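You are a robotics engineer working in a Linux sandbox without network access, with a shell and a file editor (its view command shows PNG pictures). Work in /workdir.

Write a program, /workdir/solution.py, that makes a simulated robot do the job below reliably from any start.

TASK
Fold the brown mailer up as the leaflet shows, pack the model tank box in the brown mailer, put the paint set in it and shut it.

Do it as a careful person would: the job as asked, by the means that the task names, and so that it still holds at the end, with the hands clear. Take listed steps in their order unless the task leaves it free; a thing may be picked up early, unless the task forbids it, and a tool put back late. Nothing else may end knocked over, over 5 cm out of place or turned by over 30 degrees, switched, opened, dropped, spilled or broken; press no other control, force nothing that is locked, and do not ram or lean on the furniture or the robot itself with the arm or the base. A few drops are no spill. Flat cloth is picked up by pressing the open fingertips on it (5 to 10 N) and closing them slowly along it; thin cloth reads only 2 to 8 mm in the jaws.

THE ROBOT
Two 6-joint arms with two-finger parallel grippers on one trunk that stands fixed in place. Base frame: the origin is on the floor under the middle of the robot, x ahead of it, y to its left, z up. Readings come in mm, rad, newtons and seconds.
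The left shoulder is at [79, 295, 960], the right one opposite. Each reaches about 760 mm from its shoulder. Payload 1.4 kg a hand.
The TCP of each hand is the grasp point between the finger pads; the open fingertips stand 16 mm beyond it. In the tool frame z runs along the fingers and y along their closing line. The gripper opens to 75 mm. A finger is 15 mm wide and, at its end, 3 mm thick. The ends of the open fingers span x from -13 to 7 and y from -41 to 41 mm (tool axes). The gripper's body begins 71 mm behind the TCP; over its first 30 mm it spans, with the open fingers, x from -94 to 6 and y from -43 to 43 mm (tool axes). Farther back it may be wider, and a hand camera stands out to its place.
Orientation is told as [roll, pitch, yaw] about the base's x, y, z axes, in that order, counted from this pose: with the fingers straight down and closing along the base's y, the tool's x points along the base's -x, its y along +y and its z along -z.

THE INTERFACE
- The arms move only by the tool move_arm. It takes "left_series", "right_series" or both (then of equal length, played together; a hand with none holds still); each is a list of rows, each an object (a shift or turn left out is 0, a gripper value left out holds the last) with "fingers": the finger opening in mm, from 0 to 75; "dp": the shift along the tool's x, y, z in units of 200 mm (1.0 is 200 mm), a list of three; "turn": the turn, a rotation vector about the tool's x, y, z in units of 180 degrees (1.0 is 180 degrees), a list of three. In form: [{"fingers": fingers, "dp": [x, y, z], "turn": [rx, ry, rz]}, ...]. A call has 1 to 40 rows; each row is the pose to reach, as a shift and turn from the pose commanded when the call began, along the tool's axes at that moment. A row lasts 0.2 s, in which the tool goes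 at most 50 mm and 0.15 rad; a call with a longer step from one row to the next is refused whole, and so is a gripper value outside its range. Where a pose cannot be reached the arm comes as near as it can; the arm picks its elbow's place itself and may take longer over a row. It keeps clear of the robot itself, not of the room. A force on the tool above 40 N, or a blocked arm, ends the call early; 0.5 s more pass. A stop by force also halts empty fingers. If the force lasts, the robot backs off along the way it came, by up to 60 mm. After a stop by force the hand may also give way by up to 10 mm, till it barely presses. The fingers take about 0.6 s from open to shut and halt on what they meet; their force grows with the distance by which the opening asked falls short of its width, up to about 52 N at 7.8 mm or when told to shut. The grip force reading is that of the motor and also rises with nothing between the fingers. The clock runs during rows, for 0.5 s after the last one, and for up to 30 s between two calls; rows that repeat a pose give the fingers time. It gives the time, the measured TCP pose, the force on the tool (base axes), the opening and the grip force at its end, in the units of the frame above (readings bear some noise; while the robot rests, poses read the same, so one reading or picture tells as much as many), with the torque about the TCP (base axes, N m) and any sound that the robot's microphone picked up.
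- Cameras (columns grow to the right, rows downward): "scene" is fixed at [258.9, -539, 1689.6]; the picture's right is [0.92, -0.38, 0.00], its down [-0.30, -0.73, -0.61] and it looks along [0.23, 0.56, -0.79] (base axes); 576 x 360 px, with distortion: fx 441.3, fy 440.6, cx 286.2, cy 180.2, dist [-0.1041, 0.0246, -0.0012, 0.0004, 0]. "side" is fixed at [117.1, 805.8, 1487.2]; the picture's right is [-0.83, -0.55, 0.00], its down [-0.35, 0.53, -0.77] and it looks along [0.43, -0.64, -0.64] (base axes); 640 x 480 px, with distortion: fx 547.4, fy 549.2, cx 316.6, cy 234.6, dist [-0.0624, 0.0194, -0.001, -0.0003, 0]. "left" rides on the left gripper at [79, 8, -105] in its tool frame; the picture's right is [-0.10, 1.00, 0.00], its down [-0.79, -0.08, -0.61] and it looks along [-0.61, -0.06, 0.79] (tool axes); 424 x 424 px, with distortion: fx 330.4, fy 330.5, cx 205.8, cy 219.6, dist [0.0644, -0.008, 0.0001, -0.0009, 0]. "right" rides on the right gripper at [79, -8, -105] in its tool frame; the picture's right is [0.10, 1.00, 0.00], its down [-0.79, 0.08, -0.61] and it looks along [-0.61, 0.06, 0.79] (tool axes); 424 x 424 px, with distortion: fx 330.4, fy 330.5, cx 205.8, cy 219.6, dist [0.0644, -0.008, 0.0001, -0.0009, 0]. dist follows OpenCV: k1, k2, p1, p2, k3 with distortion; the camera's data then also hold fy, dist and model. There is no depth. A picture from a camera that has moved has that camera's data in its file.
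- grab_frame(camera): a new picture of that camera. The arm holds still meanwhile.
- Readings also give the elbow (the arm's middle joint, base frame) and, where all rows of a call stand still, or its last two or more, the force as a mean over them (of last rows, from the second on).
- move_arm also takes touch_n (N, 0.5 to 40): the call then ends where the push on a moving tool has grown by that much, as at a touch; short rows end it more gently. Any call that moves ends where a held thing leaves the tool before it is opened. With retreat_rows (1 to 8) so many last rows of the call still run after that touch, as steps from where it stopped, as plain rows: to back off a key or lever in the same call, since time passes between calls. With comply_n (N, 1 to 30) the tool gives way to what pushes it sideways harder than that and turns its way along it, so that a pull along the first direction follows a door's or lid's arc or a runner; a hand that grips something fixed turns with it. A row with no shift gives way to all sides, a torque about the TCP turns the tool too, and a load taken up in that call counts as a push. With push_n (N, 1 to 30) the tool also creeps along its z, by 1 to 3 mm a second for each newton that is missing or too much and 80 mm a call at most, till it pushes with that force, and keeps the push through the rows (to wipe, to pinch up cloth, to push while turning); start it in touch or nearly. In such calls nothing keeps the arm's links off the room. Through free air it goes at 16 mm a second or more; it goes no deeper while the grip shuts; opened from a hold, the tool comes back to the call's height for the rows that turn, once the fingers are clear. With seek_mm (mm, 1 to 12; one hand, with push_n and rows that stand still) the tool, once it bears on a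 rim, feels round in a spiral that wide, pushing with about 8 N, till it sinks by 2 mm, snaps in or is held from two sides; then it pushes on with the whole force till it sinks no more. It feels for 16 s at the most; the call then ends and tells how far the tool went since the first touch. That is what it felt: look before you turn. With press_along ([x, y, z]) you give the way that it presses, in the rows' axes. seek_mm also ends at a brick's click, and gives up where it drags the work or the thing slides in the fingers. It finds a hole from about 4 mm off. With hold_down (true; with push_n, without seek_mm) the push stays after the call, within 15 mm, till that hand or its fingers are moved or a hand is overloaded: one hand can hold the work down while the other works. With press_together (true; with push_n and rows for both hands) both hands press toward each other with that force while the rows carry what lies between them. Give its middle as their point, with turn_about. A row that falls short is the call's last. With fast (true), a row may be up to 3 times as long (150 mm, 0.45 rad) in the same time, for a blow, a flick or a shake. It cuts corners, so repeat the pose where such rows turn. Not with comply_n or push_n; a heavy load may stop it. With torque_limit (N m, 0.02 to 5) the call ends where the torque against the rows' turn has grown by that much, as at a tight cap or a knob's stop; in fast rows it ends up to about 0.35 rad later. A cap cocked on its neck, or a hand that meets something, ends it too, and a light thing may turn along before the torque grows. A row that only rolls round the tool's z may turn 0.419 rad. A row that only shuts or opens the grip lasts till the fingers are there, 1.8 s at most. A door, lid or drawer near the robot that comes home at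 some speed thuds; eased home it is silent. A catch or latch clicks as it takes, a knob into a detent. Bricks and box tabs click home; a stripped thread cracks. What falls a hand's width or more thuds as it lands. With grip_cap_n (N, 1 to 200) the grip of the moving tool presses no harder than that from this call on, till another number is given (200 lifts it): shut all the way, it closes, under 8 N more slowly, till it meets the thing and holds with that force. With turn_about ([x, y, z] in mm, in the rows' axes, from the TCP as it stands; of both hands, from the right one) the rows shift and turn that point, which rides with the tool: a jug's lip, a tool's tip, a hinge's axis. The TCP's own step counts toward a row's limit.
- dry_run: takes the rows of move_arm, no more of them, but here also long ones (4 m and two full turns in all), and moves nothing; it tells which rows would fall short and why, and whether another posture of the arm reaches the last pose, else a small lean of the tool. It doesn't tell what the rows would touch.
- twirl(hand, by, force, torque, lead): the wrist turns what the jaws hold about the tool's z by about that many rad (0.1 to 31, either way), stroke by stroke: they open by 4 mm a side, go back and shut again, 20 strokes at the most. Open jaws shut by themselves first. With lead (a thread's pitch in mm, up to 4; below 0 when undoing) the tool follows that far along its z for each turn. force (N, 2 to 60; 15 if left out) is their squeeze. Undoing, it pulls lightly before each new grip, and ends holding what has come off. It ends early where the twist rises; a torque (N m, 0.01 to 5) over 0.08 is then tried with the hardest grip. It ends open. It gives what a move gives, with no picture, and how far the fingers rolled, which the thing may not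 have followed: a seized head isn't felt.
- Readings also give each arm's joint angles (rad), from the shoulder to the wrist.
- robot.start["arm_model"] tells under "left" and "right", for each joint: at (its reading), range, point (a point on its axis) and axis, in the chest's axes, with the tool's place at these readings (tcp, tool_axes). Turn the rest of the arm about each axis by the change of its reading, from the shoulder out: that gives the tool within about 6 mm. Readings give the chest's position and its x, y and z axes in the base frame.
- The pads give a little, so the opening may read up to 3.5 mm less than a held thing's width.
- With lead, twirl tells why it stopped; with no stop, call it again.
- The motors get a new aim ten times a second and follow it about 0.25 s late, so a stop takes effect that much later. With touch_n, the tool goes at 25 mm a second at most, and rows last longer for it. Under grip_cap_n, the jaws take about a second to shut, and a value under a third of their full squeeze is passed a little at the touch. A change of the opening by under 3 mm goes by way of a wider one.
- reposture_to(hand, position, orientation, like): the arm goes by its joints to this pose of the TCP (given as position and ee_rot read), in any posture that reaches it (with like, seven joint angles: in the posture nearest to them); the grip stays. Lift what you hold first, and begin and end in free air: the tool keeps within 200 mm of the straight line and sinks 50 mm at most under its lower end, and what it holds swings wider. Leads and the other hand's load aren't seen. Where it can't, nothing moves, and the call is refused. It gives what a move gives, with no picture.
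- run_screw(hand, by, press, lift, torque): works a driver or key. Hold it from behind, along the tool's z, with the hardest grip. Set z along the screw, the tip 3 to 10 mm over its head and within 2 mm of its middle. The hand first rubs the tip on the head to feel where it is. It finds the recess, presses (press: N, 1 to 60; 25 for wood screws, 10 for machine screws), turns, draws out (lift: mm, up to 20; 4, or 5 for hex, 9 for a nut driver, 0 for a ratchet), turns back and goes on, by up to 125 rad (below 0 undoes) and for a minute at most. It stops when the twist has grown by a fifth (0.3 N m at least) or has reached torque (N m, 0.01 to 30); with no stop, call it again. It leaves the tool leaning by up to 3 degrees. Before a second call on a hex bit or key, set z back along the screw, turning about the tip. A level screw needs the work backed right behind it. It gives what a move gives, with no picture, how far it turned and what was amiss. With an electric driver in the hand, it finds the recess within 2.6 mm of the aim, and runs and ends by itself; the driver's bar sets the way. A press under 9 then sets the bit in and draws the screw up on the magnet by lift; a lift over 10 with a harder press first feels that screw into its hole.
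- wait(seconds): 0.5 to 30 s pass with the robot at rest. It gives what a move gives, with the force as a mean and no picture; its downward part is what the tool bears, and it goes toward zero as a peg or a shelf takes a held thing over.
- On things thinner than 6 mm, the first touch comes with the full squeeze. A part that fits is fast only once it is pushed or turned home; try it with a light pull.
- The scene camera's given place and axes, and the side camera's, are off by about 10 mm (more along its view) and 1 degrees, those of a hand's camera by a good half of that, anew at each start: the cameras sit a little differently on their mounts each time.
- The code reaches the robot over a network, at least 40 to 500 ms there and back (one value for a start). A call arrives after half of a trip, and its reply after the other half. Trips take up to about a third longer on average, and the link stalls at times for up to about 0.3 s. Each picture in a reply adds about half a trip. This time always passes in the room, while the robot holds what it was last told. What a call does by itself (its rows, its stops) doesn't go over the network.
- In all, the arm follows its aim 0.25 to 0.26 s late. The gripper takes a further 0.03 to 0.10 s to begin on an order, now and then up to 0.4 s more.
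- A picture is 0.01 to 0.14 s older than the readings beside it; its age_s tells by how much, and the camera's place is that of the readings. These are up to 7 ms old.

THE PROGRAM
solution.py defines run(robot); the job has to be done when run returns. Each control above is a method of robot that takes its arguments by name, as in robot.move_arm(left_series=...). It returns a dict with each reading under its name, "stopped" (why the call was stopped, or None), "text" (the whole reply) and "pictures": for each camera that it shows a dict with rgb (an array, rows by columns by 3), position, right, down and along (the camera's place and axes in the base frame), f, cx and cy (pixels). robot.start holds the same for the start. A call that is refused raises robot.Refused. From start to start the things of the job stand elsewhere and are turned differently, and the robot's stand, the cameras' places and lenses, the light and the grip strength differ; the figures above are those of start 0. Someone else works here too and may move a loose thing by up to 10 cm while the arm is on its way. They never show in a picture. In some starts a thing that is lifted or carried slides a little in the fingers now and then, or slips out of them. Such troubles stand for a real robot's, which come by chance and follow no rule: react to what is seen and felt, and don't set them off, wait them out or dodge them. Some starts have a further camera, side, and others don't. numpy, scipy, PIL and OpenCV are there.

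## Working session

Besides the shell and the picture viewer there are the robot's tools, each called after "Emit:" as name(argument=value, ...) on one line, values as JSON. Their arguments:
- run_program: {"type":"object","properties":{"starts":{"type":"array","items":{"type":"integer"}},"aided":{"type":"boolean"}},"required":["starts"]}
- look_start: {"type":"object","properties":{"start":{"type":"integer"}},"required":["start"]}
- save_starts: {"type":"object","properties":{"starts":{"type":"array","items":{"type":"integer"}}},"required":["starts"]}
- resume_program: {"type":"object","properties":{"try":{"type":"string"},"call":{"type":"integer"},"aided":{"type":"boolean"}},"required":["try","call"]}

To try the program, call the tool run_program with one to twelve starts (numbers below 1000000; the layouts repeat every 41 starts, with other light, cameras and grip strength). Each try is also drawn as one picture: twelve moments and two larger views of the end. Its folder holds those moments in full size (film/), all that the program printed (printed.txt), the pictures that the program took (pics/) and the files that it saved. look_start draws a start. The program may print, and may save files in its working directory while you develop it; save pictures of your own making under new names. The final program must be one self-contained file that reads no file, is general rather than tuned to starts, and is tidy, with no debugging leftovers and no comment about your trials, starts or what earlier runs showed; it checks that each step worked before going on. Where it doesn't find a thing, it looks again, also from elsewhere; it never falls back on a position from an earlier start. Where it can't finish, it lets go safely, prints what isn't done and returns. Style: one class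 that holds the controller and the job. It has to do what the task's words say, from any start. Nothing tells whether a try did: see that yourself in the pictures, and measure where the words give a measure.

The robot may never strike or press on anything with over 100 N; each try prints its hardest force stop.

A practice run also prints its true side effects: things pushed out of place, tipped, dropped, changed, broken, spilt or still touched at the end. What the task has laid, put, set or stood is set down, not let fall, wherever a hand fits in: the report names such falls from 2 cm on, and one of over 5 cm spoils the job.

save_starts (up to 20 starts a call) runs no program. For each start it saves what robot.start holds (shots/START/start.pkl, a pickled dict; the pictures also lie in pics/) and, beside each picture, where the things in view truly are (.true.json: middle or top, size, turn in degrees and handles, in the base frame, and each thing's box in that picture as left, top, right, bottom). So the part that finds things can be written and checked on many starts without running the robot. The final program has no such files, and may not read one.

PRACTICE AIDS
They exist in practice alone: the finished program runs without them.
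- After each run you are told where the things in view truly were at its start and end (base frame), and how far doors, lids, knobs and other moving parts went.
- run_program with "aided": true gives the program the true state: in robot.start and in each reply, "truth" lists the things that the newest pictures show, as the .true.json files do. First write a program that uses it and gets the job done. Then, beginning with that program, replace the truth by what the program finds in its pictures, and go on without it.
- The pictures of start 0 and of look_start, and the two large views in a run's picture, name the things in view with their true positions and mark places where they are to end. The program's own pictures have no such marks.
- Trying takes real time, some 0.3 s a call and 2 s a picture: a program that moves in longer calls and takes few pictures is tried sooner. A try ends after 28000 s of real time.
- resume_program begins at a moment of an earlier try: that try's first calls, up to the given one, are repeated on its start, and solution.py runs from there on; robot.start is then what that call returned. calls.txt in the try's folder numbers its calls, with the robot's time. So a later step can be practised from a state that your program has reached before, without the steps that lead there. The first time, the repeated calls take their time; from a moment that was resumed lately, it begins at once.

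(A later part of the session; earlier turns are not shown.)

```bash
cd /workdir; cat src/a_head.py src/g_steps.py
```

```text
"""Folds the mailer blank, packs the tank box and the paint set in it and shuts it.

Mailer frame: u to the right, v towards the lid, z up from the underside of the base (mm).
Hand poses are written for the right hand in that frame and mirrored for the left one.
"""
import re
from collections import namedtuple
from functools import partial

import cv2
import numpy as np
from scipy.ndimage import gaussian_filter, gaussian_filter1d, map_coordinates
from scipy.optimize import least_squares
from scipy.spatial.transform import Rotation

HANDS = ("left", "right")
SIDE = {"left": -1, "right": 1}
OTHER = {"left": "right", "right": "left"}
U, V, Z = np.eye(3)
TABLE = 750.0
CARD = 3.0
DOWN = np.diag([-1.0, 1.0, -1.0])               # the tool's axes at zero roll, pitch and yaw
JOINTS = [0, 1, 3, 4, 5, 6]
STIFFNESS = np.array([72.0, 68.0, 67.0, 11.5, 12.0, 10.0])      # N m / rad
SLACK = np.radians([0.18, 0.68, 0.40, 0.27, 0.34, 0.30])        # by which a joint trails its aim
FLEX = np.radians([0.0, 0.08, 0.15, 0.45, 0.0, 0.0])            # per N m, unseen by the readings
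BENT = np.radians(27)                           # a straighter elbow gives false force stops
TIP = np.array([0.0, 0.0, 15.5])
POINT = np.array([5.0, 0.0, 15.3])              # the fingertips' leading corner
WALL = 60.3
WING = 29.0                                     # the most that the wing is bent while it serves as a handle

# Right half of the blank: name, parent, point on the crease, direction across it, outline.
# The outline runs anticlockwise from one end of the crease to the other.
PANELS = [
    ("front", "base", (0, -51.5), (0, -1), [(-86.5, -51.5), (-86.5, -111.8), (86.5, -111.8), (86.5, -51.5)]),
    ("back", "base", (0, 51.5), (0, 1), [(86.5, 51.5), (86.5, 112.4), (-86.5, 112.4), (-86.5, 51.5)]),
    ("lid", "back", (0, 112.4), (0, 1), [(77.2, 112.4), (77.2, 212.1), (-77.2, 212.1), (-77.2, 112.4)]),
    ("tuck", "lid", (0, 212.1), (0, 1), [(73, 212.1), (73, 250), (70.5, 259), (64, 265.4), (55, 268), (-55, 268),
                                         (-64, 265.4), (-70.5, 259), (-73, 250), (-73, 212.1)]),
    ("front ear", "front", (85, -80), (1, 0), [(85, -110), (109, -108.5), (133, -94), (133, -58), (130, -55), (85, -54.5)]),
    ("back ear", "back", (85, 80), (1, 0), [(85, 54.5), (130, 55), (133, 58), (133, 94), (109, 108.5), (85, 110)]),
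    ("outer", "base", (88.3, 0), (1, 0), [(88.3, -53), (149.4, -53), (149.4, 53), (88.3, 53)]),
    ("top", "outer", (149.4, 0), (1, 0), [(149.4, -49.2), (156.1, -49.2), (156.1, 49.2), (149.4, 49.2)]),
    ("inner", "top", (156.1, 0), (1, 0), [(156.1, -49), (216, -46), (216, 46), (156.1, 49)]),
    ("wing", "lid", (77.2, 160), (1, 0), [(77.2, 115), (90, 117.8), (100, 122.7), (110.3, 130.6), (120.3, 141.7),
                                          (130.2, 157), (130, 187.5), (77.2, 206.5)]),
]
# The angles that the folds may pass through; a side's three creases spring back together.
COURSES = {"front": {"front": (0, 100)}, "back": {"back": (0, 100)}, "lid": {"lid": (-25, 50)}, "tuck": {"tuck": (-15, 75)},
           "closure": {"lid": (-15, 55, 62, 93), "tuck": (56, 57, 115, 88)}}
for _hand in HANDS:
    COURSES.update({f"{_hand} {name}": {f"{_hand} {name}": (-40, 115)} for name in ("front ear", "back ear", "wing")})
    COURSES[f"{_hand} side"] = {f"{_hand} outer": (0, 47, 90), f"{_hand} top": (0, 37, 82), f"{_hand} inner": (0, 66, 98)}

TANK, PAINTS = "model tank box", "paint set"
SIZE = {TANK: np.array([125.0, 54.0, 21.0]), PAINTS: np.array([100.0, 44.0, 17.0])}
PACKER = {TANK: "left", PAINTS: "right"}
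BASE = [(-88.3, -51.5), (88.3, -51.5), (88.3, 51.5), (-88.3, 51.5)]

# Layout of the estimated state: joint zeros, camera mounts, the mailer's pose, its folds, one picture's own error.
ZERO = {"left": slice(0, 6), "right": slice(6, 12)}
MOUNT = {"left": slice(12, 18), "right": slice(18, 24), "scene": slice(24, 30), "side": slice(30, 36)}
POSE, FOLDS, WOBBLE = slice(36, 42), slice(42, 58), slice(58, 64)
UNCALIBRATED = np.r_[[0.04] * 12, ([0.012] * 3 + [5, 5, 8]) * 2, ([0.02] * 3 + [10, 10, 15]) * 2, [1e-4] * 28]

# Middles and half sizes of the robot's platform and of its shoulders.
BODY = [((0, 0, 840), (172, 450, 25)), ((65, 300, 930), (55, 55, 90)), ((65, -300, 930), (55, 55, 90))]

CELL = 5.0
CELLS = np.stack(np.meshgrid(np.arange(0, 950, CELL), np.arange(-600, 700, CELL), [TABLE], indexing="ij"), -1)[:, :, 0]

OUTLINE, STEP, GROOVE = range(3)                # card before something else, card before card, a flat crease

Carried = namedtuple("Carried", "name held origin pitch")
Edges = namedtuple("Edges", "numbers kinds points pixels normals")
Spot = namedtuple("Spot", "pose opening wrench")
Panel = namedtuple("Panel", "name parent pivot axis outline normals limits")


class Trouble(Exception):
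    """A step did not go as planned."""


def turn(axis, degrees):
    return cv2.Rodrigues(np.radians(degrees) * np.asarray(axis, float))[0]


def frame(rotation=np.eye(3), position=(0, 0, 0)):
    pose = np.eye(4)
    pose[:3, :3], pose[:3, 3] = rotation, position
    return pose


def screw(x):
    return frame(cv2.Rodrigues(np.array(x[:3], float))[0], x[3:6])


def rotvec(rotation):
    return Rotation.from_matrix(rotation).as_rotvec()


def carry(pose, points):
    return np.asarray(points, float) @ pose[:3, :3].T + pose[:3, 3]


def inverse(pose):
    return frame(pose[:3, :3].T, -pose[:3, :3].T @ pose[:3, 3])


def unit(vectors):
    vectors = np.asarray(vectors, float)
    return vectors / (np.linalg.norm(vectors, axis=-1, keepdims=True) + 1e-12)


def dot(first, second):
    return (first * second).sum(-1)


def polar(degrees):
    return np.cos(np.radians(degrees)), np.sin(np.radians(degrees))


def near_pad(gap):
    """The tip of the pad on the -v side of a hand whose camera is towards +u."""
    return POINT + (0, gap / 2, 0)


def far_pad(gap):
    return POINT - (0, gap / 2, 0)


class MailerJob:
    def __init__(self, robot):
        self.robot = robot
        self.reading = robot.start
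        self.arms = {hand: self.arm_model(hand) for hand in HANDS}
        self.aim = {hand: self.read_pose(hand) for hand in HANDS}
        self.joints = {hand: self.read_joints(hand) for hand in HANDS}
        self.drift = {hand: np.zeros(6) for hand in HANDS}
        self.wrench = {hand: np.zeros(6) for hand in HANDS}
        self.opening = {hand: 75.0 for hand in HANDS}
        self.panels = self.cut_panels()
        self.index = {panel.name: k for k, panel in enumerate(self.panels)}
        self.marks = self.edge_marks()
        self.state = np.zeros(64)
        self.spread = np.diag(UNCALIBRATED ** 2)
        self.cameras = [camera for camera in ("scene", "side") if camera in robot.start["pictures"]]
        self.edge, self.lane = 0.0, 0.0
        self.obstacles = []
        self.things = {}
        self.load = {hand: np.zeros((0, 4)) for hand in HANDS}
        self.carried = {}
        self.known = np.zeros(16)
        self.white = {}
        self.clicked, self.latched, self.taken = set(), set(), set()
        self.unsure = set()

    # ------------------------------------------------------------------ the job, step by step

    def survey(self):
        """Finds the blank, the table and the two things, and calibrates the hands and cameras."""
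        self.restart(slice(None), 0, UNCALIBRATED)
        self.place(frame(position=(400, 0, TABLE)), 100)
        self.park(*HANDS)
        fixed = [self.snap(camera) for camera in self.cameras]
        shots = fixed + [self.snap(hand) for hand in HANDS]
        self.place(self.search(shots), 30)
        self.mark_room(self.table_edge(shots) - 20)
        shots += self.calibrate()
        self.restart(slice(0, 24), self.state[:24], 1e-5)
        for shot in fixed:
            self.fit_or_keep(shot, (10, 6), start=self.search([shot], 70))
        self.restart(slice(24, 36), self.state[24:36], 1e-5)
        self.mark_room(self.table_edge(shots))
        for name in SIZE:
            pose, misfit = min((self.see_thing(shot, name) for shot in shots), key=lambda found: found[1])
            if misfit < 6:
                self.things[name] = pose
        self.park(*HANDS)

    def resting_place(self, name):
        """Where the thing is out of the way of the folding."""
        if name == TANK:
            return np.array([max(self.edge + 130, 320), self.lane + 385, TABLE])
        ahead, aside = self.things[name][:2, 3]
        return np.array([max(ahead, self.site(0, 358, 60)[0, 3] + 275), min(aside, self.lane - 185), TABLE])

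    def in_the_way(self, name):
        """Whether the thing lies where the fingers work, or where the blank will sweep as it is turned."""
        zones = [(14, 225, 55), (20, 302, 35), (14, -225, 55), (140, -185, 55), (-20, -45, 280 if abs(self.spin_left()) > 50 else 0)]
        place = self.things[name][:2, 3] - self.site(0, 358, 60)[:2, 3]
        return any(np.linalg.norm(place - zone[:2]) < zone[2] + np.hypot(*SIZE[name][:2]) / 2 for zone in zones)

    def make_room(self):
        for name, hand in PACKER.items():
            if name in self.things and not self.in_the_way(name):
                continue
            self.find_thing(name)
            for _ in range(3):
                target = self.resting_place(name)
                if self.in_the_way(name) and np.linalg.norm(target - self.things[name][:3, 3]) > 20:
                    self.pull_thing(hand, name, target)
                    self.find_thing(name)
            self.park(hand)

    def spin_left(self):
        return np.degrees(rotvec(self.site(-90, 388, 60)[:3, :3] @ self.box()[:3, :3].T))[2]

    def lay_out(self):
        """Brings the blank to where both hands reach it, with its lid away from the robot."""
        site = self.site(-90, 388, 60)
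        for tried in range(8):
            spin = self.spin_left()
            if max(abs(spin) / 4, np.linalg.norm(self.box()[:3, 3] - site[:3, 3]) / 10) < 1 + tried / 4:
                return self.park(*HANDS)
            target = site
            if abs(spin) > 50:
                aside = np.array([max(335, self.edge + 65), self.lane - 45, TABLE])
                there = np.linalg.norm(self.box()[:3, 3] - aside) < 50
                target = frame(turn(Z, there * np.clip(spin, -50, 50)) @ self.box()[:3, :3], aside)
            self.drag(target)
            hand = "right" if self.lane < 0 else "left"
            self.park(OTHER[hand])
            self.look(hand)
        raise Trouble("the blank does not come round")

    def raise_front(self):
        if self.fold("front") > 45:
            return
        hand = "right" if self.lane < 0 else "left"
        for _ in range(7):
            if self.fold("front") > 17:
                break
            self.pry_front(hand)
            if not self.check(self.snap(hand), "front"):
                self.look(hand, "front")
        else:
            raise Trouble("the front wall does not stay up")
        self.look(hand, "front")
        self.swing_front(hand, self.site(-100 if hand == "right" else -92, 358, 60))
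        self.look(hand, "front")
        self.park(*HANDS)
        if self.fold("front") < 45:
            raise Trouble("the front wall fell back")

    def take_front(self, hand):
        """Takes hold of the front wall; if that is turned too far away, the other hand first turns it back."""
        if min(self.solve(hand, self.on_front(hand, rise=rise).pose)[1] for rise in (0, 75)) < 0.15:
            other = OTHER[hand]
            self.park(hand)
            self.hold_front(other)
            self.carry_to(other, self.site(-90, 372, 65))
            self.drop_front(other)
            self.look(other)
            self.park(other)
        self.hold_front(hand)

    def bring(self, holder, target, *folds):
        """The holder takes the mailer to the target by its front wall and keeps hold of it."""
        self.take_front(holder)
        self.carry_to(holder, target)
        self.look(OTHER[holder], *folds)

    def raise_back(self):
        if self.fold("back") < 20:
            self.bring("left", self.site(-100, 358, 60))
            self.take_wing()
            self.drop_front("left")
            self.look("left")
            self.lift_back()
            self.look("right", "back")
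            if self.fold("back") < 20:
                raise Trouble("the back wall fell back")
        for force in (22, 24.5, 27):
            if self.fold("back") < 82.5:
                self.press_back(force)
                self.look("right", "back")
        if self.fold("back") < 72:
            raise Trouble("the back wall does not stay up")

    def fold_ear(self, hand, wall):
        name = f"{hand} {wall} ear"
        for _ in range(4):
            if self.fold(name) > 74:
                return
            if wall == "front":
                self.stroke_ear(hand, wall, (0, 45, 2, 0), 170)
            elif self.fold(name) < 35:
                self.stroke_ear(hand, wall, (-90, 52, 8, -25), 115)
            else:
                self.stroke_ear(hand, wall, (12, 46, 24, -6), 170)
            self.look(hand, name, *["back"] * (hand == "right"))
        if self.fold(name) <= 74:
            raise Trouble(f"the {name} does not stay in")

    def close_side(self, hand):
        holder, side = OTHER[hand], hand + " side"
        if hand not in self.clicked or self.fold(hand + " outer") < 78:
            self.latched.discard(hand)
            ears = [f"{hand} back ear", f"{hand} front ear"] * (self.fold(hand + " outer") < 25)
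            self.bring(holder, self.site(-90, 372, 65), *ears)
            for name in ears:
                self.fold_ear(hand, name.split()[1])
            for tried in range(3):
                self.clicked.discard(hand)
                if hand == "right":
                    self.nudge_back()
                    self.look(hand, "back")
                self.roll_side(hand)
                self.look(hand, side)
                if hand not in self.clicked and self.fold(hand + " outer") > 78:
                    self.seat_side(hand, 25)
                    self.look(hand, side)
                if self.fold(hand + " outer") > 78 and (hand in self.clicked or tried and self.fold(hand + " top") > 78):
                    break
            else:
                raise Trouble(f"the {side} does not latch")
            self.drop_front(holder)
        self.park(holder)
        self.seat_side(hand, 3)
        self.look(hand, side)
        if self.fold(hand + " outer") < 78:
            raise Trouble(f"the {side} sprang open")
        self.latched.add(hand)
        for name, degrees in (("outer", 89), ("top", 86), ("inner", 95), ("front ear", 89), ("back ear", 89)):
            self.expect(f"{hand} {name}", degrees, 1)

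    def lies_inside(self, name, height):
        """Looks into the mailer from above."""
        hand = PACKER[name]
        self.travel(**{hand: self.within_reach(hand, self.spot(self.side(hand), (45, -8, 150), self.tilted(0, 5, 6), 75))})
        pose, misfit = self.see_thing(self.snap(hand), name, height)
        return misfit < 6 and (np.abs(carry(inverse(self.box()), pose[:3, 3])[:2]) < (35, 28)).all()

    def pack(self, name, height):
        hand = PACKER[name]
        self.park(OTHER[hand])
        if name in self.taken and self.lies_inside(name, height):
            return
        self.take_front(hand)
        self.carry_to(hand, self.side(hand, self.facing(hand, self.site(0, 385, 90)[:3, 3])) @ frame(turn(Z, SIDE[hand] * 8)))
        self.drop_front(hand)
        self.look(hand)
        for _ in range(6):
            self.find_thing(name)
            grasp = self.choose_grasp(hand, name)
            if grasp:
                break
            place = self.things[name][:3, 3]
            way = (self.resting_place(name) if name == TANK else (440, min(place[1], self.lane - 175), TABLE)) - place
            part = next((part for part in (0.4, 0.6, 0.8) if self.choose_grasp(hand, name, part * way, 0.15)), 1.0)
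            self.pull_thing(hand, name, place + part * way)
        else:
            raise Trouble(f"the {name} cannot be taken where it lies")
        self.taken.add(name)
        self.pick(hand, name, *grasp)
        self.put(hand, self.side(hand), np.array([0, 1, height]))
        self.look(hand)
        if not self.lies_inside(name, height):
            raise Trouble(f"the {name} does not lie in the mailer")

    def close_wing(self, hand):
        holder, name = OTHER[hand], hand + " wing"
        self.park(hand)
        self.bring(holder, self.site(-90 - 8 * SIDE[hand], 378, 62, np.clip(self.lane + 20, 0, 85) * (hand == "right")))
        for _ in range(4):
            self.look(hand, "lid", name, high=True)
            if self.fold(name) > 84:
                break
            self.fold_wing(hand)
        else:
            raise Trouble(f"the {name} does not stay in")
        self.drop_front(holder)
        self.look(hand)

    def shut(self):
        if self.fold("lid") < 58:
            self.park("right")
            self.look("left")
            self.hold_side("left")
            for _ in range(3):
                self.look("right", *["lid"] * (self.fold("lid") < 20), "tuck", high=True)
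                if self.fold("tuck") > 42 or self.fold("lid") > 20:
                    break
                self.bend_tuck("right")
            else:
                raise Trouble("the tuck does not stay bent")
            self.shut_lid("right")
            self.look("right", "closure", high=True)
        for _ in range(3):
            if self.fold("lid") < 58:
                raise Trouble("the tuck did not go in")
            self.press_lid("right")
            self.look("right", "closure", high=True)
            if self.fold("back") + self.fold("lid") > 168:
                return
        raise Trouble("the lid does not stay down")

    def let_go(self):
        """Sets down what is carried, opens the fingers and takes the hands up and away."""
        for hand in HANDS:
            try:
                if hand in self.carried:
                    self.put(hand, self.carried[hand].origin, np.zeros(3))
                self.leave(hand)
                self.grip(hand, min(75, max(self.opening[hand], self.reading[hand + "_opening"] + 22)), cap=200, rest=2)
                for _ in range(2):
                    if self.gaps(hand, self.joints[hand], self.opening[hand])[:3].min() < 25:
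                        self.move(pace=15, **{hand: self.here(hand, 45 * Z)})
            except Trouble as trouble:
                print(f"While letting go: {trouble}")
        for hand in HANDS:
            try:
                self.park(hand)
            except Trouble as trouble:
                print(f"While letting go: {trouble}")

    def attempt(self, title, step, hand, folds):
        """Runs a step; after trouble it lets go, looks at the folds that the step touches, and tries again."""
        for tried in range(4):
            try:
                if self.carried:
                    raise Trouble("a hand is not free")
                if tried and hand:
                    self.look(hand, *folds, high="closure" in folds)
                    self.park(hand)
                step()
                return True
            except (Trouble, self.robot.Refused) as trouble:
                print(f"Could not {title} yet: {trouble}")
                self.let_go()
        return False

    def run(self):
        steps = [("find the mailer", self.survey, None, []),
                 ("make room", self.make_room, None, []),
                 ("lay the blank out", self.lay_out, "left", []),
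                 ("raise the front wall", self.raise_front, "right", ["front"]),
                 ("raise the back wall", self.raise_back, "right", ["front", "back", "right wing"])]
        steps += [(f"close the {hand} side", partial(self.close_side, hand), hand,
                   [f"{hand} side"] + ["front", "back"] * (hand == "right") + [f"{hand} back ear", f"{hand} front ear"])
                  for hand in ("right", "left")]
        steps += [(f"pack the {name}", partial(self.pack, name, height), PACKER[name], [])
                  for name, height in ((TANK, CARD), (PAINTS, CARD + SIZE[TANK][2]))]
        steps += [(f"fold the {hand} wing", partial(self.close_wing, hand), hand, []) for hand in HANDS]
        steps += [("shut the lid", self.shut, "right", ["closure"])]
        for k, step in enumerate(steps):
            if not self.attempt(*step):
                print("Not done: " + "; ".join(title for title, *_ in steps[k:]) + ".")
                return
        self.let_go()
        print("The mailer is folded, packed and shut.")
```

```bash
cd /workdir; cat src/b_arm.py
```

```text
    # ------------------------------------------------------------------ the arms

    def arm_model(self, hand):
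        model, start = self.robot.start["arm_model"][hand], self.robot.start
        chest = frame(np.array(start["chest axes"], float).T, start["chest position"])
        tool = frame(Rotation.from_matrix(np.array(model["tool_axes"]).T).as_matrix(), model["tcp"])
        ends = np.array(model["range"])[JOINTS]
        ends[2, 0] = BENT
        return {"axes": unit(np.array(model["axis"])[JOINTS] @ chest[:3, :3].T),
                "points": carry(chest, np.array(model["point"])[JOINTS]), "tool": chest @ tool,
                "at": np.array(model["at"])[JOINTS], "range": ends}

    def read_pose(self, hand):
        rotation = Rotation.from_euler("xyz", self.reading[hand + "_ee_rot"]).as_matrix() @ DOWN
        return frame(rotation, self.reading[hand + "_position"])

    def read_joints(self, hand):
        return np.array(self.reading[hand + "_joint angles"], float)[JOINTS]

    def chain(self, hand, joints):
        """The tool's pose and each joint's axis and place, by the robot's own model."""
        arm, link, axes, points = self.arms[hand], np.eye(4), [], []
        for axis, point, angle in zip(arm["axes"], arm["points"], joints - arm["at"]):
            axes.append(link[:3, :3] @ axis)
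            points.append(carry(link, point))
            rotation = cv2.Rodrigues(axis * angle)[0]
            link = link @ frame(rotation, point - rotation @ point)
        return link @ arm["tool"], np.array(axes), np.array(points)

    def true_chain(self, hand, joints):
        """As chain, with the calibrated joint zeros and the sag under the arm's weight."""
        tool, axes, points = self.chain(hand, joints)
        weights = np.array([[1, 1, 0, 0, 0, 0], [1, 1, 1, 0, 0, 0], [1] * 6]) * np.array([[0.012], [0.008], [0.008]])
        levers = np.array([points[2], points[3], carry(tool, (-40, 0, -140))])[:, None] - points
        load = ((levers[..., 0] * axes[:, 1] - levers[..., 1] * axes[:, 0]) * weights).sum(0)
        return self.chain(hand, joints + self.state[ZERO[hand]] + FLEX * load)

    def tool(self, hand):
        return self.true_chain(hand, self.read_joints(hand))[0]

    def solve(self, hand, pose, joints=None):
        """Joint readings that truly bring the tool to the pose, and their least margin to a joint's end."""
        if joints is None:
            bearing = SIDE[hand] * np.arctan2(*(pose[:2, 3] - self.arms[hand]["points"][0, :2])[::-1])
            roll = SIDE[hand] * np.arctan2(pose[1, 0] + pose[0, 1], pose[1, 1] - pose[0, 0])
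            joints = np.array([bearing, 0.4, 1.6, 1.0, 1.57, (bearing + roll + np.pi) % (2 * np.pi) - np.pi])
        for _ in range(40):
            tool, axes, points = self.true_chain(hand, joints)
            error = np.r_[pose[:3, 3] - tool[:3, 3], 200 * rotvec(pose[:3, :3] @ tool[:3, :3].T)]
            if np.linalg.norm(error) < 0.05:
                ends = self.arms[hand]["range"]
                return joints, min((joints - ends[:, 0]).min(), (ends[:, 1] - joints).min())
            jacobian = np.vstack([np.cross(axes, tool[:3, 3] - points).T, 200 * axes.T])
            step = np.linalg.solve(jacobian.T @ jacobian + 10 * np.eye(6), jacobian.T @ error)
            joints = joints + step / max(1.0, np.abs(step).max() / 0.4)
        return joints, -1.0

    def reach(self, hand, pose, joints=None):
        """As solve; if the pose lies a little beyond the arm's range, the fingertips keep their place and the hand leans."""
        found, margin = self.solve(hand, pose, joints)
        if margin > 0.03:
            return found

        def miss(joints):
            tool = self.true_chain(hand, joints)[0]
            return np.r_[carry(tool, TIP) - carry(pose, TIP), 20 * rotvec(tool[:3, :3] @ pose[:3, :3].T)]

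        ends = self.arms[hand]["range"].T + [[0.03], [-0.03]]
        nearest = least_squares(miss, np.clip(found if joints is None else joints, *ends), bounds=ends)
        if np.linalg.norm(nearest.fun) > 5:
            raise Trouble(f"the {hand} hand cannot reach {np.round(pose[:3, 3])}")
        return nearest.x

    @staticmethod
    def spot(base, point, rotation, opening, at=TIP, push=(0, 0, 0)):
        """The hand with its point `at` on `point`, pushing there; given in the frame `base`, which may be a mirrored one."""
        axes, lever = base[:3, :3], rotation @ np.asarray(at, float)
        pose = frame(axes @ rotation @ np.diag([1.0, np.sign(np.linalg.det(axes)), 1.0]), carry(base, point - lever))
        force = axes @ np.asarray(push, float)
        return Spot(pose, opening, np.r_[force, np.cross(axes @ lever, force) / 1000])

    def here(self, hand, shift=(0, 0, 0), opening=None):
        """Where the hand is meant to be now, shifted along the base's axes."""
        pose = frame(position=shift) @ self.true_chain(hand, self.joints[hand])[0]
        return Spot(pose, self.opening[hand] if opening is None else opening, np.zeros(6))

    def move(self, pace=30.0, rest=0, cap=None, **paths):
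        """Takes the hands through their spots in straight lines, by up to `pace` mm a row."""
        paths = {hand: [path] if isinstance(path, Spot) else path for hand, path in paths.items()}
        last = {hand: self.here(hand)._replace(wrench=self.wrench[hand]) for hand in paths}
        joints = {hand: self.joints[hand] for hand in paths}
        tracks = {hand: [] for hand in paths}
        for k in range(max(map(len, paths.values()))):
            goal = {hand: path[min(k, len(path) - 1)] for hand, path in paths.items()}
            steps = {hand: inverse(last[hand].pose) @ goal[hand].pose for hand in paths}
            count = int(max(max(np.linalg.norm(step[:3, 3]) / pace, np.linalg.norm(rotvec(step[:3, :3])) / 0.12,
                                np.linalg.norm((goal[hand].wrench - last[hand].wrench)[:3]) / 8)
                            for hand, step in steps.items())) + 1
            for hand, step in steps.items():
                for part in np.arange(1, count + 1) / count:
                    pose = last[hand].pose @ screw(part * np.r_[rotvec(step[:3, :3]), step[:3, 3]])
                    joints[hand] = self.reach(hand, pose, joints[hand])
                    wrench = (1 - part) * last[hand].wrench + part * goal[hand].wrench
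                    tracks[hand].append((joints[hand], goal[hand].opening, wrench))
            last = goal
        self.play({hand: track + track[-1:] * rest for hand, track in tracks.items()}, cap)

    def land(self, hand, goal):
        """Sets the hand down on the spot first and only then loads it; gives by how much higher it came to rest."""
        self.move(pace=8, rest=1, **{hand: Spot(frame(position=-4 * Z) @ goal.pose, goal.opening, np.zeros(6))})
        rise = float(np.clip(self.tool(hand)[2, 3] - goal.pose[2, 3], -4, 4))
        parts = np.linspace(0, 1, int(np.linalg.norm(goal.wrench[:3]) / 2.5) + 2)[1:]
        self.move(rest=1, **{hand: [Spot(frame(position=rise * Z) @ goal.pose, goal.opening, part * goal.wrench) for part in parts]})
        if self.tool(hand)[2, 3] < goal.pose[2, 3] - 9:
            raise Trouble(f"the {hand} hand found nothing to press on")
        return rise

    def leave(self, hand, *path, pace=15):
        """Unloads the hand where it is, and only then moves it away."""
        self.move(pace=pace, **{hand: [self.here(hand)] * 2 + list(path)})

    def play(self, tracks, cap=None):
        """Runs joint tracks, aiming beyond them by what the joints' friction and the wanted push take up."""
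        aims = {}
        for hand, track in tracks.items():
            before, drift, aims[hand] = self.joints[hand], self.drift[hand], []
            for joints, opening, wrench in track:
                drift = np.clip(drift + 3 * (joints - before), -SLACK, SLACK)
                tool, axes, points = self.chain(hand, joints)
                torques = np.cross(axes, tool[:3, 3] - points) @ wrench[:3] / 1000 + axes @ wrench[3:]
                ends = self.arms[hand]["range"]
                aim = np.clip(joints + drift + torques / STIFFNESS, ends[:, 0] + 0.012, ends[:, 1] - 0.012)
                aims[hand].append(self.chain(hand, aim)[0])
                before = joints
            self.joints[hand], self.opening[hand], self.wrench[hand] = track[-1]
            self.drift[hand] = drift
        self.play_rows([{hand: (aims[hand][k], tracks[hand][k][1]) for hand in tracks} for k in range(len(track))], cap)

    def play_rows(self, aims, cap, tries=4):
        """Cuts the way through the aims (pose and opening for each hand) into rows and calls of the allowed length."""
        rows, last = [], self.aim
        for aim in aims:
            steps = {hand: inverse(last[hand]) @ pose for hand, (pose, _) in aim.items()}
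            steps = {hand: np.r_[rotvec(step[:3, :3]), step[:3, 3]] for hand, step in steps.items()}
            count = int(max(max(np.linalg.norm(s[:3]) / 0.148, np.linalg.norm(s[3:]) / 49.5) for s in steps.values())) + 1
            rows += [{hand: (last[hand] @ screw(steps[hand] * n / count), aim[hand][1]) for hand in aim}
                     for n in range(1, count + 1)]
            last = {hand: pose for hand, (pose, _) in aim.items()}
        for first in range(0, len(rows), 40):
            self.send(rows[first:first + 40], cap, tries)

    def send(self, rows, cap, tries=4):
        orders = {} if cap is None else {"grip_cap_n": cap}
        for hand in rows[0]:
            steps = [(inverse(self.aim[hand]) @ row[hand][0], row[hand][1]) for row in rows]
            orders[hand + "_series"] = [{"fingers": float(opening), "dp": (step[:3, 3] / 200).tolist(),
                                         "turn": (rotvec(step[:3, :3]) / np.pi).tolist()} for step, opening in steps]
        self.reading = self.robot.move_arm(**orders)
        cause, text = self.reading["stopped"], self.reading["text"]
        if "click" in (self.reading.get("heard") or ""):
            self.clicked.update(rows[0])
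        done = int(re.search(r"row (\d+)", cause + " row 1")[1]) if cause else len(rows)
        self.aim.update({hand: pose for hand, (pose, _) in rows[done - 1].items()})
        self.unsure.update(hand for hand in rows[0] if cause or f"{hand} hand out of reach" in text)
        short = [float(mm) + 100 * float(rad) for mm, rad in re.findall(r"short by ([\d.]+) mm and ([\d.]+) rad", text)]
        if not cause and max(short, default=0) < 15:
            return
        for hand in [hand for hand in HANDS if f"{hand} hand" in (cause or "")] or rows[0]:
            self.aim[hand] = self.read_pose(hand)
        if cause and tries >= (1 if "left the tool" in cause else 4):
            return self.play_rows(rows[done - 1:], cap, tries - 1)
        for hand in rows[0]:
            self.joints[hand], self.drift[hand], self.wrench[hand] = self.read_joints(hand), np.zeros(6), np.zeros(6)
        raise Trouble(f"a move was cut short: {cause or 'a pose was out of reach'}")

    def anchor(self, hand):
        """After a stop the robot's aim is not known exactly; gives it anew, absolutely, once the hand is in free air."""
        aim, off = self.aim[hand], self.chain(hand, self.joints[hand])[0][:3, 3] - self.read_pose(hand)[:3, 3]
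        if hand in self.unsure or np.linalg.norm(off) > 7:
            angles = Rotation.from_matrix(aim[:3, :3] @ DOWN).as_euler("xyz")
            try:
                self.reading = self.robot.reposture_to(hand=hand, position=aim[:3, 3].tolist(), orientation=angles.tolist(),
                                                       like=self.reading[hand + "_joint angles"])
                self.unsure.discard(hand)
            except self.robot.Refused:
                pass

    def settle(self, *hands):
        """Nudges hands in free air until they are within a millimetre or so of where they are meant to be."""
        for _ in range(2):
            tracks = {}
            for hand in hands:
                wanted, joints = self.joints[hand], self.read_joints(hand)
                miss = self.chain(hand, wanted)[0][:3, 3] - self.chain(hand, joints)[0][:3, 3]
                if np.linalg.norm(miss) > 1.3:
                    error, lead = wanted - joints, self.drift[hand] + wanted - joints
                    lead = np.where(lead * error > 0, np.maximum(abs(lead), 0.7 * SLACK), SLACK) * np.sign(error)
                    tracks[hand] = np.where(abs(error) > 0.001, np.clip(lead, -0.03, 0.03), self.drift[hand])
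            if not tracks:
                return
            self.drift.update(tracks)
            self.play_rows([{hand: (self.chain(hand, self.joints[hand] + lead)[0], self.opening[hand])
                             for hand, lead in tracks.items()}], None)

    def grip(self, hand, opening, cap=None, rest=0):
        self.play({hand: [(self.joints[hand], opening, self.wrench[hand])] * (1 + rest)}, cap)
        return self.reading[hand + "_opening"]

    # ------------------------------------------------------------------ keeping clear

    @staticmethod
    def hull(hand, opening):
        """Balls (x, y, z, radius) in tool axes that make up the hand."""
        rows = [(14, -3, 1.5), (5, -11, 2.5), (-4, -18, 3), (-16, -25, 4), (-30, -33, 5.5), (-45, -45, 7.5), (-62, -70, 10)]
        balls = [(x, side * (opening / 2 + r), z, r) for z, far, r in rows for side in (-1, 1)
                 for x in np.linspace(far, 7 - r, 2 + int(-far / 12))]
        balls += [(x, y, -86, 15) for x in np.linspace(-79, -9, 5) for y in (-28, -9, 9, 28)]
        balls += [(-44, 0, z, 35) for z in (-130, -160, -190)]
        balls += [(x, -8 * SIDE[hand], -105, r) for x, r in ((15, 12), (35, 12), (55, 12), (82, 24))]
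        return np.array(balls, float)

    def balls(self, hand, joints, opening):
        """The hand, wrist and forearm as balls in the base frame."""
        tool, axes, points = self.true_chain(hand, joints)
        hull = np.vstack([self.load[hand], self.hull(hand, opening)])
        wrist = points[4] - axes[4] * ((points[4] - points[3]) @ axes[4])
        arm = [np.r_[wrist + axes[4] * d, 35] for d in (-67, -33, 0, 33, 67)] + [np.r_[points[3], 54]]
        arm += [np.r_[points[3] + (points[2] - points[3]) * part, 32] for part in np.linspace(0.2, 1, 6)]
        return np.vstack([np.c_[carry(tool, hull[:, :3]), hull[:, 3]], arm])

    def card_gaps(self, balls):
        """For each panel, how far the nearest ball is from it."""
        gaps = []
        for panel, pose in zip(self.panels, self.panel_poses()):
            local = carry(inverse(pose), balls[:, :3])
            beside = np.maximum((local[:, :2] @ panel.normals.T - panel.limits).max(1), 0)
            gaps.append((np.hypot(beside, local[:, 2] - CARD / 2) - balls[:, 3]).min() - CARD / 2)
        return np.array(gaps)

    def room_gap(self, balls):
        """How far the balls are from the robot's own body and from the things that stand about."""
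        gaps = []
        things = [(pose @ frame(position=SIZE[name] * Z / 2), SIZE[name] / 2) for name, pose in self.things.items()]
        for pose, half in self.obstacles + things + [(frame(position=middle), half) for middle, half in BODY]:
            beyond = np.maximum(np.abs(carry(inverse(pose), balls[:, :3])) - half, 0)
            gaps.append((np.linalg.norm(beyond, axis=1) - balls[:, 3]).min())
        return min(gaps)

    @staticmethod
    def arm_gap(one, two):
        return (np.linalg.norm(one[:, None, :3] - two[:, :3], axis=2) - one[:, 3:] - two[:, 3]).min()

    def gaps(self, hand, joints, opening):
        balls, other = self.balls(hand, joints, opening), OTHER[hand]
        return np.array([(balls[:, 2] - balls[:, 3]).min() - TABLE, self.card_gaps(balls).min(), self.room_gap(balls),
                         self.arm_gap(balls, self.balls(other, self.joints[other], self.opening[other]))])

    def route(self, hand, goal):
        """A joint track to the goal that keeps clear of everything: straight if it can be, else by way of higher poses."""
        start, end = self.joints[hand], self.reach(hand, goal.pose)
        openings = (self.opening[hand], goal.opening)
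        ends = [self.gaps(hand, joints, opening) for joints, opening in zip((start, end), openings)]

        def lifted(joints, rise, back):
            pose = self.true_chain(hand, joints)[0]
            inward = unit((self.arms[hand]["points"][0] - pose[:3, 3]) * (1, 1, 0))
            found, margin = self.solve(hand, frame(position=rise * Z + back * inward) @ pose, joints)
            return np.clip(found, *(self.arms[hand]["range"].T + [[0.08], [-0.08]])) if margin > -0.8 else None

        def beside(joints):
            base = self.side(hand)
            behind = carry(inverse(base), self.true_chain(hand, joints)[0][:3, 3])[1] > 80
            found, margin = self.solve(hand, self.spot(base, (245, 150, 180) if behind else (215, -5, 180), self.tilted(0, 10), 0).pose)
            return found if margin > 0.08 else None

        def leg(first, second):
            reach = np.linalg.norm(self.chain(hand, second)[0][:3, 3] - self.chain(hand, first)[0][:3, 3])
            return list(np.linspace(first, second, int(max(reach / 40, np.abs(second - first).max() / 0.12)) + 2)[1:])

        best = (-np.inf, None)
        detours = [(0, 0), (40, 0), (80, 20), (60, 80), (130, 40), (110, 120), (200, 100), (180, 180), (250, 60)]
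        for n, (rise, back) in enumerate(detours + detours[:4]):
            vias = [lifted(joints, rise, back) for joints in (start, end)] if rise else []
            if n >= len(detours):
                vias[1:1] = [beside(joints) for joints in (start, end)]
            stops = [start] + [via for via in vias if via is not None] + [end]
            track = sum((leg(a, b) for a, b in zip(stops, stops[1:])), [])
            places = np.array([self.chain(hand, joints)[0][:3, 3] for joints in [start] + track])
            slack = np.inf
            for joints, place in zip(track, places[1:]):
                away = np.linalg.norm(place - places[[0, -1]], axis=1)
                wanted = np.minimum(22, np.min([gap - 3 + 0.15 * d for gap, d in zip(ends, away)], axis=0))
                slack = min(slack, (self.gaps(hand, joints, goal.opening) - wanted).min())
                if slack < best[0]:
                    break
            if slack > best[0]:
                best = (slack, track)
            if slack >= 0:
                break
        if best[0] < -12:
            raise Trouble(f"the {hand} hand finds no clear way")
        return [(joints, goal.opening, np.zeros(6)) for joints in best[1]]

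    def travel(self, **goals):
        """Takes the hands through free air to their goals, together where they stay apart."""
        tracks = {hand: self.route(hand, goal) for hand, goal in goals.items()}
        count = max(map(len, tracks.values()))
        tracks = {hand: track + track[-1:] * (count - len(track)) for hand, track in tracks.items()}
        if len(tracks) == 2 and min(self.arm_gap(self.balls("left", *a[:2]), self.balls("right", *b[:2]))
                                    for a, b in zip(tracks["left"], tracks["right"])) < 20:
            for hand, goal in goals.items():
                self.travel(**{hand: goal})
        else:
            self.play({hand: track + track[-1:] for hand, track in tracks.items()})
            for hand in goals:
                self.anchor(hand)
```

```bash
cd /workdir; cat dev/tip.py dev/pic.py dev/harness.py; cat dev/t2.py | head -40
```

```text
"tip.py run a b hand: tip in the mailer's side frame"
import sys; sys.path.insert(0,'/workdir/dev'); from base import *
d0=glob.glob(f'/workdir/runs/{sys.argv[1]}*')[0]; R=pickle.load(open(d0+'/read.pkl','rb')); L,am=pickle.load(open(d0+'/log.pkl','rb')); a,b,h=int(sys.argv[2]),int(sys.argv[3]),sys.argv[4]
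rb=Rb(); rb.start=dict(Rb.start,arm_model=am); d=MailerJob(rb); f=lambda x:','.join(f'{y:.0f}' for y in x)
for n,k,r in R:
    if a<=n<=b and k!='grab_frame':
        d.state=next((l for l in L if l['n']>n),L[-1])['state']; d.reading=r; B=inverse(d.side(h)); o=OTHER[h]; T=B@d.tool(h)
        print(n,f"t{r['clock']:.0f} ({f(carry(T,TIP))}) z({f(100*T[:3,2])}) F({f(B[:3,:3]@r[h+'_contact_force'])}) g{r[h+'_opening']}/{r[h+'_grip_force']:.0f} | o({f(carry(B@d.tool(o),TIP))}) g{r[o+'_opening']}",r.get('heard') or '')
"pic.py cols width RUN:call[:cam] ... -> /tmp/m.png from log.pkl"
import sys,pickle,glob,cv2,numpy as np
cols,w=int(sys.argv[1]),int(sys.argv[2]); C={}; ims=[]
for a in sys.argv[3:]:
    r,n=a.split(':')[:2]; d=glob.glob(f'/workdir/runs/{r}')[0]
    if d not in C: C[d]=pickle.load(open(d+'/log.pkl','rb'))[0]
    l=min(C[d],key=lambda l:abs(l['n']-int(n))); im=l['shot']['rgb'][...,::-1]; im=cv2.resize(im,(w,w*im.shape[0]//im.shape[1]),interpolation=cv2.INTER_CUBIC); im=np.pad(im,((0,w-im.shape[0]),(0,0),(0,0)))
    cv2.putText(im,f"{r[-3:]}:{l['n']}",(3,14),0,.5,(0,255,255),1); ims.append(im)
ims+=[ims[0]*0]*(-len(ims)%cols); cv2.imwrite('/tmp/m.png',np.vstack([np.hstack(ims[i:i+cols]) for i in range(0,len(ims),cols)]))

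import pickle,base64,zlib,time,traceback,sys
np.set_printoptions(precision=1,suppress=True,linewidth=220)
TN={'front':'front wall','back':'back wall','lid':'lid','tuck':'tuck flap'}
for _h in HANDS: TN.update({f'{_h} {a}':f'{_h} {b}' for a,b in(('front ear','front ear'),('back ear','back ear'),('outer','outer wall'),('top','wall top'),('inner','inner wall'),('wing','lid wing'))})
def short(n): return ''.join(w[0] for w in n.split()) if ' ' in n else n
READ=[]; SKIP=[]; WATCH={}; LINES=[]
import builtins
if not MOCK:
    def print(*a): LINES.append(' '.join(map(str,a))); open('log.txt','a').write(LINES[-1]+'\n')
class Spy:
    def __init__(s,robot,n=0): s.r=robot; s.n=n; s.start=robot.start; s.Refused=robot.Refused; s.truth=robot.start.get('truth',[])
    def __getattr__(s,k):
        def f(**kw):
            r=getattr(s.r,k)(**kw); s.n+=1; k=='reposture_to' and print('  reposture',s.n); s.truth=r.get('truth',s.truth); READ.append((s.n,k,{a:b for a,b in r.items() if a not in('pictures','truth')}))
            for l in r['text'].split('\n'):
                if k!='grab_frame' and k!='dry_run' and (not l.startswith(('left_','right_','chest','clock','head','stopped: no','stopped: None')) and 'joints allow' not in l and 'stops so far' not in l and l.strip()): print('  TXT',s.n,l[:200])
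            return r
        return f
class Dev(MailerJob):
    log=[]; saves={}; bias=(2,2.5); last={}; cheat=True
    def T(s): return {t['name'].replace('brown mailer ',''):t for t in s.robot.truth}
    def now(s):
        T=s.T(); m=T.get('brown mailer'); v={short(n):T[t]['now'] for n,t in TN.items() if t in T}
        if m: v.update(x=m['centre'][0],y=m['centre'][1],yaw=m['yaw'],tilt=m['tilt'])
        return v
    def st(s,tag='',cam=None,full=False):
        if MOCK: return
        for c in ([cam] if isinstance(cam,str) else cam or []): s.snap(c)
        v=s.now(); ch={k:x for k,x in v.items() if abs(x-(0 if full else s.last.get(k,0)))>1.4}; s.last.update(ch)
        print(f"[{s.robot.n} t{s.reading['clock']:.0f}]",tag,' '.join(f"{k}={x:.0f}" for k,x in ch.items()))
    def tipstr(s,h):
        B=inverse(s.side(h)); p=carry(B@s.tool(h),TIP); w=carry(B@s.here(h).pose,TIP); f=lambda x:','.join(f'{y:.0f}' for y in x)
        return f"{h[0]}({f(p)}) m({f(p-w)}) F({f(B[:3,:3]@s.reading[h+'_contact_force'])}) g{s.reading[h+'_opening']:.1f}/{s.reading[h+'_grip_force']:.0f}"
    def caller(s):
        return [f for f in traceback.extract_stack()[:-2] if f.name not in('move','land','leave','lift_off','grip','<listcomp>','spot')][-1]
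    def move(s,pace=30.0,rest=0,cap=None,**paths):
        c=s.caller(); w=WATCH.get(c.name)
        if MOCK or not w or traceback.extract_stack()[-2].name in('leave','land'): return MailerJob.move(s,pace,rest,cap,**paths)
        paths={h:[p] if isinstance(p,Spot) else p for h,p in paths.items()}; N=max(map(len,paths.values())); step,cam=w
        for k in range(0,N,step):
            MailerJob.move(s,pace,rest if k+step>=N else 0,cap,**{h:p[k:k+step] or p[-1:] for h,p in paths.items()})
            s.st(f"{c.name[:9]}:{c.lineno}.{min(N,k+step)} "+' '.join(s.tipstr(h) for h in paths),cam or next(iter(paths)))
    def truth_pose(s):
        m=s.T().get('brown mailer'); return m and frame(turn(Z,m['yaw']),m['centre'])
    def fit(s,shot,reaches,courses=(),start=None):
        q=MailerJob.fit(s,shot,reaches,courses,start); T=s.T(); P=s.truth_pose(); names=[n for c in courses for n in c]; st=[f.name for f in traceback.extract_stack()[:-1] if f.name not in('run','attempt','check','fit_or_keep','look','bring')]
        o=f"[{s.robot.n} t{s.reading['clock']:.0f}] {st[-1][:10]} {shot['camera'][0]} q{q*100:.0f}"
        if P is not None:
            e=s.box()[:2,3]-P[:2,3]-s.bias; a=np.degrees(rotvec(s.box()[:3,:3]@P[:3,:3].T))[2]; t=T['brown mailer']['tilt']
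            o+=f" e({e[0]:.0f},{e[1]:.0f},{a:.0f})"*int(np.linalg.norm(e)>4 or abs(a)>2)+f" tilt{t}"*int(t>0)
        for p in s.panels[1:]:
            n=p.name; t=T.get(TN[n],{}).get('now')
            if n in names or t is not None and abs(t-s.fold(n))>6 and not n.endswith(('top','inner')): o+=f" {short(n)}={s.fold(n):.0f}"+(f"/{t:.0f}" if t is not None and abs(t-s.fold(n))>2.5 else '')
        if st[-1]!='calibrate' or q<.5: print(o)
        return q
    def mark_room(s,edge):
        MailerJob.mark_room(s,edge); P=s.truth_pose()
        if P is not None: s.bias=s.box()[:2,3]-P[:2,3]
        print('edge',edge,'box',s.box()[:2,3],np.degrees(s.state[POSE][2]).round(),'bias',np.array(s.bias))
    def search(s,shots,within=None):
        P=MailerJob.search(s,shots,within); within or print('  search',P[:2,3]); return P
    def thing_str(s,name,P,r):
        t=s.T().get(name)
        return f"{name[:5]} r{r:.1f}"+(f" at {P[:2,3].round()}" if P is not None else '')+(f" e{(carry(P,SIZE[name]*Z/2)-t['centre']-np.r_[s.bias,0]).round()} {(np.degrees(np.arctan2(P[1,0],P[0,0]))-t['yaw']+90)%180-90:.0f} tilt{t['tilt']}" if t and P is not None else '')
    def see_thing(s,shot,name,height=0.):
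        P,r=MailerJob.see_thing(s,shot,name,height); c=traceback.extract_stack()[-2].name
        if c!='<genexpr>': print(f'[{s.robot.n}]',c,shot['camera'][0],s.thing_str(name,P,r))
        return P,r
    def fit_block(s,shot,name,start,free):
        P,r=MailerJob.fit_block(s,shot,name,start,free)
        if 1 in free: d=inverse(start)@P; print(f'[{s.robot.n}] in hand',d[:3,3],np.degrees(rotvec(d[:3,:3]))[1].round(),s.thing_str(name,P,r))
        return P,r
    def pull_thing(s,hand,name,target): print('  pull',name[:5],target[:2].round()); MailerJob.pull_thing(s,hand,name,target)
    def land(s,h,g):
        r=MailerJob.land(s,h,g); c=s.caller().name
        if c in('pull_thing','hold_side') and not MOCK: print(f'  land {c} rise{r:.0f}',s.tipstr(h),np.degrees(s.joints[h][[2,3,5]]).round())
        return r
    def let_go(s):
        e=sys.exc_info()[1]
        if e: print('  in',' '.join(f'{f.name}:{f.lineno}' for f in traceback.extract_tb(e.__traceback__)[1:] if f.name not in('move','play','play_rows','send')),*[s.tipstr(h) for h in HANDS]); MOCK or s.st('  truth',HANDS,True)
        MailerJob.let_go(s)
    def attempt(s,title,*a):
        if title in SKIP: return True
        s.save(title); return MailerJob.attempt(s,title,*a)
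    def snap(s,camera):
        shot=MailerJob.snap(s,camera); r=s.reading
        s.log.append(dict(n=s.robot.n,camera=camera,shot={k:v for k,v in shot.items() if k in('camera','pose','rgb','focal','centre','dist','joints','opening')},things=dict(s.things),room=(s.edge,s.lane),truth=s.robot.truth,state=s.state.copy(),spread=s.spread.copy(),opening=dict(s.opening),joints=dict(s.joints),read={h:s.read_joints(h) for h in HANDS},bias=s.bias,where=[f.name for f in traceback.extract_stack()[-7:-1]]))
        return shot
    def need(s,ok):
        if not ok: raise Trouble('need')
    def resync(s):
        if MOCK: return
        for h in HANDS:
            P=s.aim[h]
            if P[2,3]>785 and not s.wrench[h].any() and s.opening[h]>30:
                s.reading=s.robot.reposture_to(hand=h,position=P[:3,3].tolist(),orientation=Rotation.from_matrix(P[:3,:3]@DOWN).as_euler('xyz').tolist(),like=s.reading[h+'_joint angles'])
    def save(s,tag):
        s.saves[tag]=(s.robot.n,pickle.dumps({k:v for k,v in s.__dict__.items() if k not in('robot','reading','panels','marks','index','log')})); print('==',tag,s.robot.n)
def run(robot):
    d=Dev(Spy(robot)); t=time.time()
    if STATE: d.__dict__.update(pickle.loads(zlib.decompress(base64.b64decode(STATE)))); d.robot.n=CALL; d.resync()
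    try: script(d)
    finally:
        if not MOCK: d.st('end',None,True); pickle.dump(d.saves,open('saves.pkl','wb')); pickle.dump(READ,open('read.pkl','wb')); pickle.dump((d.log,robot.start.get('arm_model')),open('log.pkl','wb')); builtins.print(LINES[-2][:150],'troubles',sum(l.startswith('Could') for l in LINES))
WATCH.update(rake_thing=(1,None),pull_thing=(1,None))
def script(d):
    d.survey()
    try:
        d.find_thing(PAINTS); p=d.things[PAINTS][:3,3]
        d.pull_thing('right',PAINTS,p-(100,20,0)); d.find_thing(PAINTS)
    except Trouble as e: print('T',e)
```

```bash
cd /workdir; diff <(sed -n '/def shut_lid/,/def press_lid/p' runs/068_start66/solution.py) <(sed -n '/def shut_lid/,/def press_lid/p' src/f_shut.py); diff <(sed -n '/def shut(self/,/def let_go/p' runs/068_start66/solution.py) <(sed -n '/def shut(self/,/def let_go/p' src/g_steps.py); ls runs | grep -E '^06[6-9]|^07'
```

```text
3c3
<         base, holder, lid, tuck = self.side(hand), OTHER[hand], self.fold("lid"), self.fold("tuck")
---
>         base, holder, lid, tuck = self.side(hand), OTHER[hand], self.fold("lid"), min(self.fold("tuck"), 75)
34a35
>         self.expect("back", 91, 2)
2a3,4
>             self.park("right")
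>             self.look("left")
5,6c7,8
<                 self.look("right", "lid", "tuck", high=True)
<                 if self.fold("tuck") > 42:
---
>                 self.look("right", *["lid"] * (self.fold("lid") < 20), "tuck", high=True)
>                 if self.fold("tuck") > 42 or self.fold("lid") > 20:
12c14
<             self.look("right", "closure", "tuck", high=True)
---
>             self.look("right", "closure", high=True)
18c20
<             if self.fold("lid") > 86:
---
>             if self.fold("back") + self.fold("lid") > 168:
066_start44
066_start53
066_start56
066_start6
066_start61
067_start102
067_start43
067_start47
067_start51
067_start73
067_start85
067_start94
067_start97
068_start41
068_start52
068_start54
068_start55
068_start57
068_start59
068_start64
068_start66
068_start70
068_start71
068_start79
068_start88
069_start100
069_start103
069_start108
069_start111
069_start120
069_start121
069_start82
069_start87
069_start91
069_start95
069_start96
069_start98
070_start108
070_start111
070_start121
070_start82
070_start91
070_start96
070_start98
071_start111
071_start121
071_start82
071_start91
071_start96
072_start124
072_start125
072_start126
072_start127
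072_start130
072_start131
072_start132
072_start133
072_start135
072_start138
072_start139
072_start142
```

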